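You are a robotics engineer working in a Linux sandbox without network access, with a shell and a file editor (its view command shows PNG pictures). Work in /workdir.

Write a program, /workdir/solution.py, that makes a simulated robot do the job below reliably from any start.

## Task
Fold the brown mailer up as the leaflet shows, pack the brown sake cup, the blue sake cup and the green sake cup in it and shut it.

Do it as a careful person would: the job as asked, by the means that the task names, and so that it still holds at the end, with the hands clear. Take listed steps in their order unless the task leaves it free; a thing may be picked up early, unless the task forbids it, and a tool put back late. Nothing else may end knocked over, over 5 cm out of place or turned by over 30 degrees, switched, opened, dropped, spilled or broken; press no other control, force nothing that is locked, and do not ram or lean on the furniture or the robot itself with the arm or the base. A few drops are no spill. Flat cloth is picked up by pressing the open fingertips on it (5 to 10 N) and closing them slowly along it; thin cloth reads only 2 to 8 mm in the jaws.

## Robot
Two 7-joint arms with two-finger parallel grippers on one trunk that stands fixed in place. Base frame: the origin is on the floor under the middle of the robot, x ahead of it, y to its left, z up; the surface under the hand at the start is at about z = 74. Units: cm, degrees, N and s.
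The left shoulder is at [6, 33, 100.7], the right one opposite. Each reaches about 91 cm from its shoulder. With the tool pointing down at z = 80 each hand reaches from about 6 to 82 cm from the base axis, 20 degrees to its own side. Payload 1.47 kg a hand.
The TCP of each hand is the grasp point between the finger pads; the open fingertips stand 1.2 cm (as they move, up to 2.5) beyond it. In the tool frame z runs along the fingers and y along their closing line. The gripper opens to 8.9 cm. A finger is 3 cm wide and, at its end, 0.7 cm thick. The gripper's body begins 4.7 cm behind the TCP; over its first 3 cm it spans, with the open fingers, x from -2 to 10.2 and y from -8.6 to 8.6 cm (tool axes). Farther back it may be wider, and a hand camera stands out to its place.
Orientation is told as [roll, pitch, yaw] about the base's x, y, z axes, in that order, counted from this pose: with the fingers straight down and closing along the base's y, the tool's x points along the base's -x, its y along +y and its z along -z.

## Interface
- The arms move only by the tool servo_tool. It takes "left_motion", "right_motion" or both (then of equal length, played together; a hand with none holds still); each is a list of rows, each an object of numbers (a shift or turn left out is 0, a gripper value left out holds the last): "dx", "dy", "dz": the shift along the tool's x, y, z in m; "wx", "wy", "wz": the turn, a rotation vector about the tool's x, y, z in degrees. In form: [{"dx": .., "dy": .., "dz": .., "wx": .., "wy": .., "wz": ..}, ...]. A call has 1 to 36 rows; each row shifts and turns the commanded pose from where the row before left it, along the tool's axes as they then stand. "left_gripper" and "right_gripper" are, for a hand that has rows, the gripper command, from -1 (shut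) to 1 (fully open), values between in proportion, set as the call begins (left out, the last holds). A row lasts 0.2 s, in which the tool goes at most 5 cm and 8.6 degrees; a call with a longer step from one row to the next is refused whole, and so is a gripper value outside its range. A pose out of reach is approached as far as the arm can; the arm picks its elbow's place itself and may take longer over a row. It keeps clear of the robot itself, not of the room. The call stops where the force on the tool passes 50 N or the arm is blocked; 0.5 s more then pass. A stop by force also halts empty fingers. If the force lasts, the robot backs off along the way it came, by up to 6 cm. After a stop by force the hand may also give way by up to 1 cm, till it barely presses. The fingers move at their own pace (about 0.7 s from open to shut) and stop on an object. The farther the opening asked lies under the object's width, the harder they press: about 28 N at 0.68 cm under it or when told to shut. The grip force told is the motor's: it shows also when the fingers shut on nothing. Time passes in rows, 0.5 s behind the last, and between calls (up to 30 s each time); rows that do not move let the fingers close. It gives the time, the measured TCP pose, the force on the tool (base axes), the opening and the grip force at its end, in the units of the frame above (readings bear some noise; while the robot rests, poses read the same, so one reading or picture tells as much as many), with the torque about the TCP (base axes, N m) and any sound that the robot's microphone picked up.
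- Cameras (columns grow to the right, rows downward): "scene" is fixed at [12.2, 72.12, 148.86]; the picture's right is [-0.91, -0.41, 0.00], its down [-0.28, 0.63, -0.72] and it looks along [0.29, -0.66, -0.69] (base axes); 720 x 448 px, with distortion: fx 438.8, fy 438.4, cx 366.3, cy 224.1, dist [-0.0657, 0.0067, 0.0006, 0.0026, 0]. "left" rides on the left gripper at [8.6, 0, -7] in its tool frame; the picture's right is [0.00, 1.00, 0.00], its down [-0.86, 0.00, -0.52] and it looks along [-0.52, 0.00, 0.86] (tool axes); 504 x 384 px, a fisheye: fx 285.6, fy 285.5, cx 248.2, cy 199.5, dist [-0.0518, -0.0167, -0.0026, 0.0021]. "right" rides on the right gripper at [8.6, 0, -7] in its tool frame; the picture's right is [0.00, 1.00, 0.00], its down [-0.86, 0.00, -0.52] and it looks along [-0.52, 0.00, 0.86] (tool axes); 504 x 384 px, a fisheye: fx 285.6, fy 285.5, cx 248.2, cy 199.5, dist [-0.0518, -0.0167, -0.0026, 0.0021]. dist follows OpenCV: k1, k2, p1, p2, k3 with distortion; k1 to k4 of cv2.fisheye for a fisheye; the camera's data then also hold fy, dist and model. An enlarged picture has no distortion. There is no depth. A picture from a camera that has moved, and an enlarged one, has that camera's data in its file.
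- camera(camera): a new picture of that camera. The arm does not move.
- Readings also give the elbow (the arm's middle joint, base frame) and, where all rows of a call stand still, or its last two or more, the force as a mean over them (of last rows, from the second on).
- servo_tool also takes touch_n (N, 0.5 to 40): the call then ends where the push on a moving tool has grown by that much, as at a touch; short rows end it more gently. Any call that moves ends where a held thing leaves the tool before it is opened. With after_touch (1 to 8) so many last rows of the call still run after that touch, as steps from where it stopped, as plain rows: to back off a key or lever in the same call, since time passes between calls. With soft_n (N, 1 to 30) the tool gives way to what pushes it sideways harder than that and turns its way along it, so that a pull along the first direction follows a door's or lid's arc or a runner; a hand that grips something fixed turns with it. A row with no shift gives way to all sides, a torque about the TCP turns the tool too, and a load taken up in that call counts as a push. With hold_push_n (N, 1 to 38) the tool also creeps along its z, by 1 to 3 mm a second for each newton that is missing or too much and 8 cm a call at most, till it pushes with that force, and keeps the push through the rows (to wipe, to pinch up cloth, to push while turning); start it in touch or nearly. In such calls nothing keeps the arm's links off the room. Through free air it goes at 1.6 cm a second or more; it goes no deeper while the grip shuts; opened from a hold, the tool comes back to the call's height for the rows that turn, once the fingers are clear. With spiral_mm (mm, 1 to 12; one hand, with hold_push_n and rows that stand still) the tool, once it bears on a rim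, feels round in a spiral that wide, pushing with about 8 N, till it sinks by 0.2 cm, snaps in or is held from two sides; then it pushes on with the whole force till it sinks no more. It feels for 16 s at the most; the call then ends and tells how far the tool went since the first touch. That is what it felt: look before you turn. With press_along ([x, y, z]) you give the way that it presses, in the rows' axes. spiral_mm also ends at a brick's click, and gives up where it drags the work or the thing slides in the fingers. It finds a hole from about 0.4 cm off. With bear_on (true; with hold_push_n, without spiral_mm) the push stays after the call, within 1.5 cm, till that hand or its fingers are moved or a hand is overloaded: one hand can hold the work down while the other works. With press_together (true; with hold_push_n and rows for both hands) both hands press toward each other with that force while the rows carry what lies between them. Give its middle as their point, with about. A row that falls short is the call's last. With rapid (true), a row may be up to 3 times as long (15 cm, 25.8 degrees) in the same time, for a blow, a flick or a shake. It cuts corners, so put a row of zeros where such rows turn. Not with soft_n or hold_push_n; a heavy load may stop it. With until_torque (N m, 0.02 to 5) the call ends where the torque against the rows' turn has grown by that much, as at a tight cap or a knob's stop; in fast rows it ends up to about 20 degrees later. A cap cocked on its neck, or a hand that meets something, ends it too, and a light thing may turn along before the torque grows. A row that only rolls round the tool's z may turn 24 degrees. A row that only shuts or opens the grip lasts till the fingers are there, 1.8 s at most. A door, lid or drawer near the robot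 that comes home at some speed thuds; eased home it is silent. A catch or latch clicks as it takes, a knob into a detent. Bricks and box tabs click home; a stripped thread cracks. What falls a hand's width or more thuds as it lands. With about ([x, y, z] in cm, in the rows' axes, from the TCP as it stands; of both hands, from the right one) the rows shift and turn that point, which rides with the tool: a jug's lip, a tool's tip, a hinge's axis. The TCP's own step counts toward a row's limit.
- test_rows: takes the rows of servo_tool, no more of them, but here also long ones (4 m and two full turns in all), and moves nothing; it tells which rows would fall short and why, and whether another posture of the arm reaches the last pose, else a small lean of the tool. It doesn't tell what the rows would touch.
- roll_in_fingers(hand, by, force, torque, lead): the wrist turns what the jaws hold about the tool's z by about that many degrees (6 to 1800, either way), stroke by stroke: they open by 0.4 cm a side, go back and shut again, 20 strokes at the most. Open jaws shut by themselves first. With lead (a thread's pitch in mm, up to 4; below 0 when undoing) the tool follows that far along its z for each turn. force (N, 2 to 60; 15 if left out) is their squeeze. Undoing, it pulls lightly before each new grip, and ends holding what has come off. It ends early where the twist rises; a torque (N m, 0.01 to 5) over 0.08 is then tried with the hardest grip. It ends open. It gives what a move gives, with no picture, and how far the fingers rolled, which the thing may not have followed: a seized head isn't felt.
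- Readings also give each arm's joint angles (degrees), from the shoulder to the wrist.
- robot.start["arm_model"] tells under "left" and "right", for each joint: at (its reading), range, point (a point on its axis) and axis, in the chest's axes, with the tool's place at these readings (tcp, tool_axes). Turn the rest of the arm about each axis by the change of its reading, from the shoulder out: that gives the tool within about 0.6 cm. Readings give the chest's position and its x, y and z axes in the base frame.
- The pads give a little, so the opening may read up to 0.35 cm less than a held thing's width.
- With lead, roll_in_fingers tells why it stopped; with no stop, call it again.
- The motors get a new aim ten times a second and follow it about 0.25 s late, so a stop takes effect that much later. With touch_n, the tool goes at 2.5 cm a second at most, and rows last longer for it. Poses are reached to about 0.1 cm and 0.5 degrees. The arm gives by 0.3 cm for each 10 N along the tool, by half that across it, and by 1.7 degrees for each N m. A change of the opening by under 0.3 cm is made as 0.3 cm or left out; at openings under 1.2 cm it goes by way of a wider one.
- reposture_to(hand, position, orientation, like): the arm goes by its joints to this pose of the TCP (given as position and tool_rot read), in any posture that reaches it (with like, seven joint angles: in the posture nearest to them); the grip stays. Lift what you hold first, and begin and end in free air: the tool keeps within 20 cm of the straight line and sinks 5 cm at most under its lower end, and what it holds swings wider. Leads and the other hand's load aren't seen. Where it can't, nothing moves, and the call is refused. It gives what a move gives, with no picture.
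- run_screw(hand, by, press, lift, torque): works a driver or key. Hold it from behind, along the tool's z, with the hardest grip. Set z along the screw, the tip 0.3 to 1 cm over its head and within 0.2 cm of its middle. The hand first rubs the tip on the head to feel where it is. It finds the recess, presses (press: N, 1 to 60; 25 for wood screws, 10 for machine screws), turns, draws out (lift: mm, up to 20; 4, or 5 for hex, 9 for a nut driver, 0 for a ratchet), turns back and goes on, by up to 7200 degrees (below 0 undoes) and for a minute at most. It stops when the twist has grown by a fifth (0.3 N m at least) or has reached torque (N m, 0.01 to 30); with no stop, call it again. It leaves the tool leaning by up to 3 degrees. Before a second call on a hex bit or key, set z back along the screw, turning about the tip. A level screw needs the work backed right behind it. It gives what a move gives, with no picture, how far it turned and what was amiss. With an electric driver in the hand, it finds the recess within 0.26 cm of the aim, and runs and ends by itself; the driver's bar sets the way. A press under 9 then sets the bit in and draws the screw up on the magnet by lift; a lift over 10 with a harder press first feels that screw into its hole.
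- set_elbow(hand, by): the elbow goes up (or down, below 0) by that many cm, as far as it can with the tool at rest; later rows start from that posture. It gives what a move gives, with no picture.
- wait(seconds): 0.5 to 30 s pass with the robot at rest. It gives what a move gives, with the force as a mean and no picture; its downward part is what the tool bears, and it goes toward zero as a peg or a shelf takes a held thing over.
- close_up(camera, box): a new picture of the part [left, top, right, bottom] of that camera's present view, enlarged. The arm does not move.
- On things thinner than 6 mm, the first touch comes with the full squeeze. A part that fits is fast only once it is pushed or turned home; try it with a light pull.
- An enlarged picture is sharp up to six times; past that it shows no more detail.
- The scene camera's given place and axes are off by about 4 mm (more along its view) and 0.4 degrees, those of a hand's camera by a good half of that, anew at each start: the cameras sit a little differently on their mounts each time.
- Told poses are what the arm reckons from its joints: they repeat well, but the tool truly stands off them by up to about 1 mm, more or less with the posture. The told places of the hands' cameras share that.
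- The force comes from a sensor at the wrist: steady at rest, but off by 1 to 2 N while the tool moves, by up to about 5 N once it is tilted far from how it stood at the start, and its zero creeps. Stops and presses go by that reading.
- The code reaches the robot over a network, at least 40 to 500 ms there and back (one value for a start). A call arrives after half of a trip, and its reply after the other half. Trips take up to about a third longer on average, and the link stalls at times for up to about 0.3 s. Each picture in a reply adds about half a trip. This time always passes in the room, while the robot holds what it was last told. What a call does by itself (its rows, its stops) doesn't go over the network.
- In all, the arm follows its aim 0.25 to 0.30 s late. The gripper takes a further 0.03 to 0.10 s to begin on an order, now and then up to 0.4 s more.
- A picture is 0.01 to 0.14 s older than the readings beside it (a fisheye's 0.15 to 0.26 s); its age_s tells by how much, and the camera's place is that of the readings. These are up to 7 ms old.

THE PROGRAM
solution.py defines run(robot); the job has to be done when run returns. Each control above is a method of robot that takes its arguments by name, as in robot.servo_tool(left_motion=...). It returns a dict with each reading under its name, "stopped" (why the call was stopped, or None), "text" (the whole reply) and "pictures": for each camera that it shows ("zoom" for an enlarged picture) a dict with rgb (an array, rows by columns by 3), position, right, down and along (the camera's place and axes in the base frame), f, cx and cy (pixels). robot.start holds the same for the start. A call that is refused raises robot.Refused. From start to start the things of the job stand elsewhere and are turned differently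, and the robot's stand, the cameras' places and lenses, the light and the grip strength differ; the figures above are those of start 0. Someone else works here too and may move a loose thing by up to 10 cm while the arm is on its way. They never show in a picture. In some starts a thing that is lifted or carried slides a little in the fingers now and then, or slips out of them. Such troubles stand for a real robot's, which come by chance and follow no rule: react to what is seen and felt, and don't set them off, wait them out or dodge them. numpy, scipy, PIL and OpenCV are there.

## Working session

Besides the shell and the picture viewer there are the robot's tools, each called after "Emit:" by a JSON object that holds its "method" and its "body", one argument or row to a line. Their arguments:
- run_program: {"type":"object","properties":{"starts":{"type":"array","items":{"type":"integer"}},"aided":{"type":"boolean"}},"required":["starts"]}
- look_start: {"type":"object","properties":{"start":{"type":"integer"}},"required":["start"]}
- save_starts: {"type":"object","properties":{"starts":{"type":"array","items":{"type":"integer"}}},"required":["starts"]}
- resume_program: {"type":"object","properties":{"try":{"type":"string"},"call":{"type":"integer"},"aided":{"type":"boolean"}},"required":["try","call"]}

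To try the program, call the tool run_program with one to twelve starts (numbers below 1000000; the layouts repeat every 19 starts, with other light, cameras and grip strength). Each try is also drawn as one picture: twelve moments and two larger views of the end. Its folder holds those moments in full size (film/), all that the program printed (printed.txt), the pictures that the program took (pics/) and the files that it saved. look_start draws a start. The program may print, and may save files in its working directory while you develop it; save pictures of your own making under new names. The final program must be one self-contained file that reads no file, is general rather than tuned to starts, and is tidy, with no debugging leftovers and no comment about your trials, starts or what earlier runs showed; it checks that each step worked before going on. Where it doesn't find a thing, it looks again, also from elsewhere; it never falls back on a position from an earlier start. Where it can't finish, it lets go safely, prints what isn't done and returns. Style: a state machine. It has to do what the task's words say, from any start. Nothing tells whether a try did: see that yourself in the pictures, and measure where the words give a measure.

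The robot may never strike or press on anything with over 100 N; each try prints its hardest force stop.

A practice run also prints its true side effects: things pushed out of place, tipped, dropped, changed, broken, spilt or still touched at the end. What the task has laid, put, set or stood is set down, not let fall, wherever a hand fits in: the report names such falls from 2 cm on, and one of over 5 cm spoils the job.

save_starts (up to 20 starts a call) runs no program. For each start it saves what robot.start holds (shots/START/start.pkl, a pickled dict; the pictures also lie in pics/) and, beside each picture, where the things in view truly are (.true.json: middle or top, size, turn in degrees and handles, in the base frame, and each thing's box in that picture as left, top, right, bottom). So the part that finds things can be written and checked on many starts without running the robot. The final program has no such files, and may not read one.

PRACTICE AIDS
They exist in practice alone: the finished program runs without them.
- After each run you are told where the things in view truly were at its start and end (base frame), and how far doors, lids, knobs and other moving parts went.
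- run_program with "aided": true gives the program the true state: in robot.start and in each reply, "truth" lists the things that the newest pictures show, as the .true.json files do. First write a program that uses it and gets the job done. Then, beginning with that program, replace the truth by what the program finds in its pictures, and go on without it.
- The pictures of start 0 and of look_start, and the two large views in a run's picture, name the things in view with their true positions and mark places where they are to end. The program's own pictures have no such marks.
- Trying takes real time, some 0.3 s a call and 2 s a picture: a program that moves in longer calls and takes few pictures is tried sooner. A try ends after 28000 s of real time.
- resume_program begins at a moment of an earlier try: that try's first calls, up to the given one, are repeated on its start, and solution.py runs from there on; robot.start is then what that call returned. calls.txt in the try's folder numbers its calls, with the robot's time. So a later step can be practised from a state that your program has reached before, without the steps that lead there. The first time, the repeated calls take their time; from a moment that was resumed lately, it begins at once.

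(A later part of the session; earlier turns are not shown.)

Emit:
{"method": "run_program", "body": {
  "starts": [0],
  "aided": true
}}

```text
start 0: the program crashed; ended at 73 s after 35 calls; force stops 0; side effects: none; picture: runs/020_start0/film.png
truly, at the start (base frame, cm): brown mailer middle [34.2, 15.7, 74.1], turned -75.0 degrees; sake cup middle [47.5, -21.8, 76.8], turned -96.0 degrees; brown mailer inside top [34.6, 15.8, 74.3], turned -75.0 degrees; sake cup middle [39.0, -20.9, 76.8], turned -96.0 degrees; sake cup middle [30.6, -19.9, 76.8], turned -96.0 degrees; brown mailer right back ear middle [45.1, 6.4, 74.1], turned to 0.0 degrees (shut 90.0, open 0.0); brown mailer back wall middle [42.2, 17.8, 74.1], turned to -0.0 degrees (shut 90.0, open 0.0); brown mailer right lid wing middle [52.9, 9.3, 74.1], turned to 0.0 degrees (shut 90.0, open 0.0); brown mailer lid middle [50.1, 19.9, 74.1], turned to -0.0 degrees (shut 90.0, open 0.0); brown mailer right outer wall middle [37.6, 3.1, 74.1], turned to -0.0 degrees (shut 90.0, open 0.0); order board middle [39.0, -20.9, 74.4], turned -96.0 degrees; brown mailer right wall top middle [38.5, -0.3, 74.1], turned to -0.0 degrees (shut 90.0, open 0.0); brown mailer right inner wall middle [39.4, -3.5, 74.1], turned to -0.0 degrees (shut 90.0, open 0.0); brown mailer tuck flap middle [57.6, 22.0, 74.1], turned to -0.0 degrees (shut 90.0, open 0.0); brown mailer right front ear middle [29.4, 2.2, 74.1], turned to -0.0 degrees (shut 90.0, open 0.0); brown mailer front wall middle [26.2, 13.5, 74.1], turned to 0.0 degrees (shut 90.0, open 0.0)
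truly, at the end (base frame, cm): brown mailer middle [34.9, 15.5, 74.2], turned -89.0 degrees; sake cup middle [47.5, -21.8, 76.8], turned -96.0 degrees; brown mailer inside top [35.3, 15.5, 74.3], turned -89.0 degrees; sake cup middle [39.0, -20.9, 76.8], turned -96.0 degrees; sake cup middle [30.6, -19.9, 76.8], turned -96.0 degrees; brown mailer tuck flap middle [59.1, 16.0, 74.2], turned to -0.0 degrees (shut 90.0, open 0.0); brown mailer left lid wing middle [51.0, 26.9, 74.2], turned to 0.0 degrees (shut 90.0, open 0.0); brown mailer lid middle [51.3, 15.9, 74.2], turned to -0.0 degrees (shut 90.0, open 0.0); brown mailer left back ear middle [42.8, 27.4, 74.2], turned to 0.0 degrees (shut 90.0, open 0.0); mailer leaflet middle [76.7, 14.5, 87.3], turned -81.0 degrees; brown mailer right lid wing middle [51.5, 4.9, 74.2], turned to 0.0 degrees (shut 90.0, open 0.0); brown mailer left outer wall middle [34.6, 28.5, 74.2], turned to 0.0 degrees (shut 90.0, open 0.0); brown mailer back wall middle [43.2, 15.7, 74.2], turned to 0.0 degrees (shut 90.0, open 0.0); brown mailer left wall top middle [34.5, 32.0, 74.2], turned to 0.0 degrees (shut 90.0, open 0.0); brown mailer left inner wall middle [34.4, 35.4, 74.2], turned to -0.0 degrees (shut 90.0, open 0.0); brown mailer right back ear middle [43.3, 3.9, 74.2], turned to 0.0 degrees (shut 90.0, open 0.0)
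truly, parts that move: brown mailer right back ear turns from 90 (shut) to 0 (open) degrees: 0 at the start, 0 to 0 on the way, 0 at the end; brown mailer back wall turns from 90 (shut) to 0 (open) degrees: -0 at the start, -0 to -0 on the way, 0 at the end; brown mailer right lid wing turns from 90 (shut) to 0 (open) degrees: 0 at the start, 0 to 0 on the way, 0 at the end; brown mailer lid turns from 90 (shut) to 0 (open) degrees: -0 at the start, -0 to -0 on the way, -0 at the end; brown mailer right outer wall turns from 90 (shut) to 0 (open) degrees: -0 at the start, -0 to -0 on the way, 0 at the end; brown mailer right wall top turns from 90 (shut) to 0 (open) degrees: -0 at the start, -0 to -0 on the way, -0 at the end; brown mailer right inner wall turns from 90 (shut) to 0 (open) degrees: -0 at the start, -0 to -0 on the way, -0 at the end; brown mailer tuck flap turns from 90 (shut) to 0 (open) degrees: -0 at the start, -0 to -0 on the way, -0 at the end
   F [ 0.1 -0.1  0. ] t 19.3
T centred (35.2 15.4 74.2 y2.0 t0) 
  l 31.8 [0.88 0.04 0.96] F [ 4.1  0.6 22.8] e1.2/1 o 8.92 
   F [0.  0.  0.2] t 60.3
T f peak (35.2 15.4 74.1 y2.0 t0) f=32
   F [ 0.4  0.  -0.1] t 63.8
T fold_front_wall (34.9 15.5 74.2 y1.0 t0) f=32
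  r 70.8 [23.95 -0.96 11.91] F [-0.  -0.3  0.1] e4.7/0 o 0.0 
  r 71.7 [24.21 -1.11 11.99] F [-0.2  0.1  0.2] e4.4/0 o 0.0 
  r 72.6 [24.2  -1.23 11.93] F [0.1 0.2 0.2] e4.4/0 o 0.0 
Traceback (most recent call last):
  File "solution.py", line 380, in run
    step(); j.box=note(step.__name__)
    ~~~~^^
  File "solution.py", line 304, in lift_flap
    self.travel('right', box.pose((28.6, -1, 12), 0), 0.0, height=14)
    ~~~~~~~~~~~^^^^^^^^^^^^^^^^^^^^^^^^^^^^^^^^^^^^^^^^^^^^^^^^^^^^^^
  File "solution.py", line 201, in travel
    self.arms.settle(hand)
    ~~~~~~~~~~~~~~~~^^^^^^
  File "solution.py", line 127, in settle
    raise Failed(f'the {hand} hand does not reach its place')
<run_path>.Failed: the right hand does not reach its place
```

```bash
cd /workdir && cat dev/core.py && cat dev/steps.py
```

```text
import numpy as np
import cv2
from scipy.spatial.transform import Rotation as Rot

TABLE = 74.0
DOWN = np.diag([-1.0, 1.0, -1.0])      # tool axes with the fingers straight down
FULL = 8.9                             # widest opening
HANDS = ('left', 'right')
SIDE = {'left': 1, 'right': -1}
OTHER = {'left': 'right', 'right': 'left'}


class Failed(Exception):
    """A step did not work."""


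def vec(*values):
    return np.array(values, float)


def sin(angle):
    return np.sin(np.radians(angle))


def cos(angle):
    return np.cos(np.radians(angle))


def turn(*rotvec):
    return Rot.from_rotvec(rotvec, degrees=True).as_matrix()


def sweep(first, last, step=6.0):
    return np.linspace(first, last, int(np.ceil(abs(last - first) / step)) + 1)


def tip_length(opening):
    """How far the fingertips stand beyond the TCP."""
    return np.sqrt(5.5 ** 2 - (opening / 2 - 0.9) ** 2) - 3.0


class Frame:
    """A place on the table: u ahead, v to the left, z up."""

    def __init__(self, x, y, yaw):
        self.origin, self.yaw = vec(x, y, TABLE), yaw
        self.axes = turn(0, 0, yaw)

    def point(self, uvz):
        return self.origin + np.asarray(uvz, float) @ self.axes.T

    def local(self, xyz):
        return (np.asarray(xyz, float) - self.origin) @ self.axes

    def pose(self, uvz, yaw=0, lean=(0, 0), opening=0.0, at=(0, 0, 0)):
        """The tool pose that puts the gripper's point `at` (tool axes, from the middle of the
        fingertips) on `uvz`, with the hand leaning toward +u and +v by `lean` degrees."""
        axes = self.axes @ turn(-lean[1], lean[0], 0) @ turn(0, 0, yaw) @ DOWN
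        return self.point(uvz) - axes @ (vec(*at) + vec(0, 0, tip_length(opening))), axes


class Arms:
    """Turns lists of poses into servo rows and keeps track of the commanded poses."""

    def __init__(self, robot):
        self.robot, self.reading = robot, robot.start
        self.aim = {hand: self.pose(hand) for hand in HANDS}
        self.log = None

    def pose(self, hand):
        angles = self.reading[hand + '_tool_rot']
        return (vec(*self.reading[hand + '_position']),
                Rot.from_euler('xyz', angles, degrees=True).as_matrix() @ DOWN)

    def force(self, hand):
        return vec(*self.reading[hand + '_contact_force'])

    def opening(self, hand):
        return self.reading[hand + '_opening']

    def move(self, hand, way, opening=None, step=4.0, **options):
        return self.move_both({hand: way}, {hand: opening}, step, **options)

    def move_both(self, ways, openings, step=4.0, carrying=False, **options):
        self.began = {hand: self.aim[hand][0] for hand in ways}
        counts = np.max([self._counts(hand, way, step) for hand, way in ways.items()], axis=0)
        rows = {hand: self._rows(hand, way, counts) for hand, way in ways.items()}
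        grips = {hand + '_gripper': float(np.clip(2 * width / FULL - 1, -1, 1))
                 for hand, width in openings.items() if width is not None}
        for first in range(0, counts.sum(), 36):
            motions = {hand + '_motion': rows[hand][first:first + 36] for hand in ways}
            self.reading = self.robot.servo_tool(**motions, **grips, **options)
            if self.reading['stopped']:
                break
        for hand, way in ways.items():
            self.aim[hand] = self.pose(hand) if self.reading['stopped'] else way[-1]
        if self.log: self.log(ways)
        if 'hold_push_n' in options:
            self.aim.update({hand: self.pose(hand) for hand in ways})
        stopped = self.reading['stopped']
        if stopped and 'left the tool' in stopped:
            if not carrying:
                return self.move_both(self._rest(ways), openings, step, **options)
        elif stopped and 'touch_n' not in options:
            self.aim = {hand: self.pose(hand) for hand in HANDS}
            raise Failed('the arm was stopped: ' + stopped)
        return stopped

    def _rest(self, ways):
        """What is left of interrupted ways."""
        hand, way = next(iter(ways.items()))
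        places = [self.began[hand]] + [place for place, _ in way]
        here = self.aim[hand][0]
        detours = [np.linalg.norm(here - p) + np.linalg.norm(q - here) - np.linalg.norm(q - p)
                   for p, q in zip(places, places[1:])]
        return {hand: way[int(np.argmin(detours)):] for hand, way in ways.items()}

    def settle(self, hand):
        """In free air: takes out what the commanded pose has strayed from its record."""
        goal = self.aim[hand]
        for slack in (0.2, 0.5):
            place, axes = self.pose(hand)
            if np.linalg.norm(place - goal[0]) < slack and Rot.from_matrix(axes.T @ goal[1]).magnitude() < slack / 14:
                return
            self.aim[hand] = place, axes
            self.move(hand, [goal])
        raise Failed(f'the {hand} hand does not reach its place')

    def grip(self, hand, opening):
        self.move(hand, [self.aim[hand]] * 3, opening)

    def _counts(self, hand, way, step):
        counts = []
        for (p, P), (q, Q) in zip([self.aim[hand]] + way, way):
            twist, length = Rot.from_matrix(P.T @ Q).as_rotvec(degrees=True), np.linalg.norm(q - p)
            most = 23.0 if length < 1e-6 and np.hypot(*twist[:2]) < 1e-6 else 8.4
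            counts.append(max(1, int(np.ceil(max(length / step, np.linalg.norm(twist) / most)))))
        return counts

    def _rows(self, hand, way, counts):
        rows = []
        for (p, P), (q, Q), count in zip([self.aim[hand]] + way, way, counts):
            twist = Rot.from_matrix(P.T @ Q).as_rotvec(degrees=True) / count
            for _ in range(count):
                shift = P.T @ (q - p) / count / 100
                values = (round(float(value), 8) for value in (*shift, *twist))
                rows.append(dict(zip(('dx', 'dy', 'dz', 'wx', 'wy', 'wz'), values)))
                P = P @ turn(*twist)
        return rows


CARD = 0.28
LID, FLAP, FLAP_U = 9.95, 5.7, 21.41
HALF = 0.14          # half the card's thickness
BASE_U, BASE_V = 5.15, 9.83
WALL = 6.3
HIGH = 27.0          # fingertip height that clears the standing lid


def heading(angle):
    return vec(cos(angle), sin(angle))


def upright(frame, pose, height=HIGH):
    """The same pose, raised so that the TCP is at this height."""
    return vec(pose[0][0], pose[0][1], TABLE + height), pose[1]


def drawn_back(pose, by):
    return pose[0] - by * pose[1][:, 2], pose[1]


def raised(pose, by):
    return pose[0] + vec(0, 0, by), pose[1]


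class Job:
    def __init__(self, robot):
        self.robot = robot
        self.arms = Arms(robot)
        self.yaw = {hand: 0.0 for hand in HANDS}
        self.box = None
        self.note = lambda *a: None

    def travel(self, hand, pose, opening=None, height=HIGH):
        """Goes up, over and down to a pose, turning the wrist the way that its joint allows."""
        here = self.arms.aim[hand]
        top = max(TABLE + height, pose[0][2])
        first, last = vec(*here[0][:2], max(top, here[0][2])), vec(*pose[0][:2], top)
        (yaw0, lean0), (yaw1, lean1) = (self._split(hand, axes) for axes in (here[1], pose[1]))
        length = np.linalg.norm(last - first)
        spin = np.sign(yaw1 - yaw0) * max(0.0, abs(yaw1 - yaw0) - 2.0 * length - 20)
        way = [(first, here[1])]
        way += [(first, turn(*lean0) @ turn(0, 0, yaw) @ DOWN) for yaw in sweep(yaw0, yaw0 + spin, 90)[1:]]
        yaw0 += spin
        parts = 1 + int(abs(yaw1 - yaw0) // 30)
        for share in np.arange(1, parts + 1) / parts:
            axes = turn(*(lean0 + share * (lean1 - lean0))) @ turn(0, 0, yaw0 + share * (yaw1 - yaw0)) @ DOWN
            way.append((first + share * (last - first), axes))
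        self.arms.move(hand, way + [pose], opening)
        self.arms.settle(hand)

    @staticmethod
    def _split(hand, axes):
        lean = Rot.align_vectors([-axes[:, 2]], [[0, 0, 1]])[0]
        flat = lean.as_matrix().T @ axes @ DOWN
        yaw = SIDE[hand] * np.degrees(np.arctan2(flat[1, 0], flat[0, 0]))
        return SIDE[hand] * ((yaw + 40) % 360 - 40), lean.as_rotvec(degrees=True)

    def press(self, hand, pose, opening=0.0, push=(0, 0, -22), height=HIGH):
        """Holds the card down, from a pose that just touches it, with this push (box axes, N)."""
        arms = self.arms
        self.travel(hand, raised(pose, 1.0), opening, height)
        free = arms.force(hand)
        arms.move(hand, [raised(pose, -0.35)], step=0.4)
        for _ in range(4):
            missing = self.box.axes @ vec(*push) + arms.force(hand) - free
            if np.linalg.norm(missing) < 3.0:
                return
            place, axes = arms.aim[hand]
            arms.move(hand, [(place + np.clip(missing / (14, 14, 30), -0.6, 0.6), axes)])
        if (arms.force(hand) - free)[2] < 10:
            raise Failed('the holding hand found no support')

    def centre_blank(self, goal):
        """Slides the flat blank to the work place, a fingertip in each notch between ear and wing."""
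        def cage(frame, hand, v, z):
            return frame.pose((12.3, SIDE[hand] * v, z), 90 * SIDE[hand] + 180 * SIDE[hand], at=(1.5 * -1, 0, 0))
        box = self.box
        for hand in HANDS:
            self.travel(hand, cage(box, hand, 12.6, 1.5), 0.0, height=15)
        self.arms.move_both({hand: [cage(box, hand, 12.6, -0.04)] for hand in HANDS}, {}, step=0.4)
        shares = np.arange(1, 7) / 6
        frames = [Frame(*(box.origin + s * (goal.origin - box.origin))[:2], box.yaw + s * (goal.yaw - box.yaw)) for s in shares]
        self.arms.move_both({hand: [cage(f, hand, 11.5, -0.04) for f in [box] + frames] for hand in HANDS}, {}, step=0.6)
        self.arms.move_both({hand: [cage(goal, hand, 12.6, 0.0), cage(goal, hand, 13, 6)] for hand in HANDS}, {}, step=2)

    def lift_edge(self, hand, hinge, out, length, yaw, angle=70):
        """Raises a panel that lies flat: a fingertip pushes on its free edge and carries it up by friction."""
        arms, box = self.arms, self.box
        hinge, out = vec(*hinge, 0), vec(*out, 0)
        inward = box.pose(hinge, yaw)[1].T @ box.axes @ -out
        face = np.round(inward) * (1.5, 0.7, 0)

        def at_edge(angle, back=0.0):
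            return box.pose(hinge + out * (length * cos(angle) + back) + (0, 0, length * sin(angle)), yaw, at=face)

        def stroke(first, last, push):
            rises = length * (sin(sweep(first, last, 2.5)) - sin(first))
            arms.move(hand, [raised(arms.aim[hand], rise) for rise in [0, *rises]],
                      hold_push_n=push, press_along=np.round(inward).tolist())

        def carried():
            return np.linalg.norm(arms.force(hand) - free) > 1.5

        def follow(first, last, ease):
            shift = arms.aim[hand][0] - at_edge(first)[0]
            way = [at_edge(a, ease * (a - first) / (last - first)) for a in sweep(first, last, 5)]
            arms.move(hand, [(place + shift, axes) for place, axes in way], step=0.6)

        for attempt, push in enumerate((13, 11, 15, 12, 16, 12)):
            self.travel(hand, raised(at_edge(0, 1.2), 0.6), 0.0, height=3)
            free = arms.force(hand)
            arms.move(hand, [raised(at_edge(0, 0.8), -0.04), raised(at_edge(0, -0.6), -0.04)], step=0.3)
            stroke(0, 21, push)
            done = False
            if attempt % 2 == 0 and carried():
                follow(21, 8, 0.4)
            elif carried():
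                stroke(21, 33, 10)
                if carried():
                    follow(33, angle, 0.5)
                    done = carried()
            place, axes = arms.aim[hand]
            away = max(2.0, (at_edge(0, 2.2)[0] - place) @ box.axes @ out)
            arms.move(hand, [(place + box.axes @ out * away, axes)], step=1.0)
            arms.aim[hand] = arms.pose(hand)
            if done:
                return
        raise Failed('the edge slips off the fingertip')

    def fold_front_wall(self):
        box = self.box

        def behind(angle, back=0.0):
            tip = WALL * heading(angle) - 1.3 * heading(max(angle, 90)) + HALF * heading(angle - 90)
            return box.pose((-BASE_U - tip[0] - back, 0, HALF + tip[1]), 0, (-max(0, angle - 90) / 3, 0), at=(-1.5, 0, 0))

        self.travel('right', behind(30, 2.5), 0.0, height=10)
        self.press('left', box.pose((2.2, 0, CARD), 180, (30, 0), FULL, (1.5, 0, 0)), FULL, (-6, 0, -25), height=10)
        self.lift_edge('right', (-BASE_U, 2.8), (-1, 0), WALL, 0)
        self.travel('right', behind(25, 1.5), height=3)
        self.arms.move('right', [behind(a) for a in sweep(25, 139)], step=1.0)
        self.note('f peak')
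        self.arms.move('right', [behind(a) for a in sweep(130, 70, 15)] + [behind(70, 2)], step=2.0)
        self.lift_off('left')

    def lift_off(self, hand, by=3.0):
        self.arms.move(hand, [raised(self.arms.aim[hand], by)], step=2.0)

    def lift_flap(self):
        box = self.box
        self.travel('left', box.pose((14, 12, 14), 270, (0, 35)), 3.0, height=14)
        self.travel('right', box.pose((28.6, -1, 12), 0), 0.0, height=14)
        self.press('left', box.pose((13.8, 2, CARD), 270, (0, 35), 3.0, (1.5, 0, 0)), 3.0, (6, 0, -25), height=3)
        self.lift_edge('right', (FLAP_U, -1), (1, 0), FLAP, 0, 62)
        self.lift_off('left')

    def fold_back_wall(self):
        """Swings lid and back wall up by the tuck flap, then bends the wall past upright."""
        box, arms = self.box, self.arms

        def chain(angle, flap, reach):
            """The point on the outer face of wall, lid and flap this far from the back crease, and its slope."""
            bends = np.cumsum([angle, min(7.0, angle), flap])
            runs = np.clip([reach, reach - WALL, reach - WALL - LID], 0, [WALL, LID, FLAP])
            slope = bends[runs > 0][-1]
            return runs @ heading(bends).T + HALF * heading(slope - 90), slope

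        def hook(angle, flap, back=0.0):
            edge, slope = chain(angle, flap, WALL + LID + FLAP)
            lean = np.interp(angle, (0, 50), (12, 0))
            tip = edge - np.interp(slope, (30, 60), (1.5, 2.4)) * heading(max(slope, 90 - lean))
            return box.pose((BASE_U + tip[0] + back, 4, HALF + tip[1]), 0, (lean, 0), at=(1.5, 0, 0))

        def push(angle, reach, lean):
            tip = chain(angle, 0, reach)[0]
            return box.pose((BASE_U + tip[0], 4, HALF + tip[1]), -180, (lean, 0), at=(-1.5, 0, 0))

        self.press('left', box.pose((0, 17.6, CARD), 270, (0, 22), 7.4, (1.5, 0, 0)), 7.4, (0, 0, -24), height=10)
        self.travel('right', hook(0, 25, 1.0), height=6)
        way = [hook(0, flap) for flap in (25, 35, 45)]
        way += [hook(a, np.interp(a, (0, 10, 30, 90), (50, 55, 52, 45))) for a in sweep(2, 102, 4)]
        arms.move('right', way[:11], step=1.5)
        self.note('b 30')
        arms.move('right', way[11:], step=2.0)
        self.note('b 100')
        arms.move('right', [hook(a, 35) for a in sweep(95, 40, 8)] + [hook(40, 35, 3)], step=3)
        self.note('b rel')
        self.travel('right', box.pose((21, 4, 9.5), -180, (20, 0), at=(-1.5, 0, 0)), height=16)
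        swing = [push(a, 13, 20) for a in sweep(50, 104, 8)] + [push(108, 9, 20), push(113, 5.2, 15)]
        arms.move('right', swing, step=2.0)
        self.note('b slide')
        arms.move('right', [push(a, 5.2, 10) for a in sweep(118, 141, 4)], step=1.0)
        self.note('b peak')
        arms.move('right', [push(126, 5.2, 10)] + swing[:0:-1], step=3)
        self.lift_off('left')
```

```bash
cd /workdir && cat dev/aid.py dev/run.py mk.sh && cat dev/sim.py
```

```text
np.set_printoptions(suppress=True)
SHORT={'right':'R','left':'L','back':'b','front':'f','ear':'e','wall':'','outer':'out','inner':'in','top':'top','lid':'lid','wing':'w','tuck':'tuck','flap':''}
class Aid:
    def __init__(s,robot,arms):
        s.robot,s.arms=robot,arms; s.T={}; s.box=None; s.verbose=False; s.local='touch' in vars(robot); arms.log=s.log; s.take(robot.start.get('truth',[]))
    def take(s,L):
        T={t['name']:t for t in L}; s.T.update(T); m=T.get('brown mailer')
        if m: s.box=Frame(m['centre'][0],m['centre'][1],(m['yaw']+90+180)%360-180)
        return T
    def angle(s,k):
        for n,t in s.T.items():
            if 'now' in t and ''.join(SHORT[w] for w in n.split()[2:])==k: return t['now']
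    def look(s,tag='',cams=('scene',)):
        T={}
        for c in cams: T.update(s.take(s.robot.camera(camera=c).get('truth',[])))
        m=T.get('brown mailer')
        print('T',tag,'(%.1f %.1f %.1f y%.1f t%s)'%(*m['centre'],s.box.yaw,m['tilt']) if m else None,' '.join(''.join(SHORT[w] for w in n.split()[2:])+'=%.0f'%t['now'] for n,t in sorted(T.items()) if 'now' in t and abs(t['now'])>1.5))
        if s.local: s.robot.report(); s.robot.frames.append(s.robot.d.qpos.copy())
        return s.box
    def log(s,ways):
        A=s.arms; L=A.reading
        for h,w in ways.items():
            p,R=A.pose(h); e=np.linalg.norm(p-w[-1][0]); ea=np.degrees(Rot.from_matrix(R.T@w[-1][1]).magnitude())
            if s.verbose or L['stopped'] or e>1.0 or ea>3:
                print(' ',h[0],L['time_s'],np.round(s.box.local(p+R[:,2]*tip_length(A.opening(h))),2),'F',np.round(A.force(h)@s.box.axes,1),'e%.1f/%.0f'%(e,ea),'o',A.opening(h),(L['stopped'] or '')[:110])
def run(robot):
    j=Job(robot); A=j.arms; aid=Aid(robot,A); j.box=aid.box
    C=('right','scene')
    def note(tag): print('   F',np.round(A.force('right'),1),'t',A.reading['time_s']); return aid.look(tag,C)
    j.note=note
    j.centre_blank(Frame(35,16,0)); j.box=note('centred')
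    for step in (j.fold_front_wall,j.lift_flap,j.fold_back_wall):
        step(); j.box=note(step.__name__)
#!/bin/bash
# builds solution.py from the parts and the run() given on stdin
cd /workdir; cat dev/core.py dev/steps.py dev/aid.py - > solution.py
import sys; sys.path[:0]=['/workdir','/workdir/dev']
import standin, numpy as np
def load():
    g={}; exec(compile(open('/workdir/solution.py').read(),'solution.py','exec'),g); return g
def go(views=((-90,5),),cols=None,film=0,sheet={},**kw):
    r=standin.Robot(**kw); r.film=[]
    try: load()['run'](r)
    finally:
        P=r.frames if not film else [r.film[int(i)] for i in np.linspace(0,len(r.film)-1,film)]
        if P and views: r.sheet('/workdir/tmp/s.png',P,views,cols,**sheet)
    return r
```

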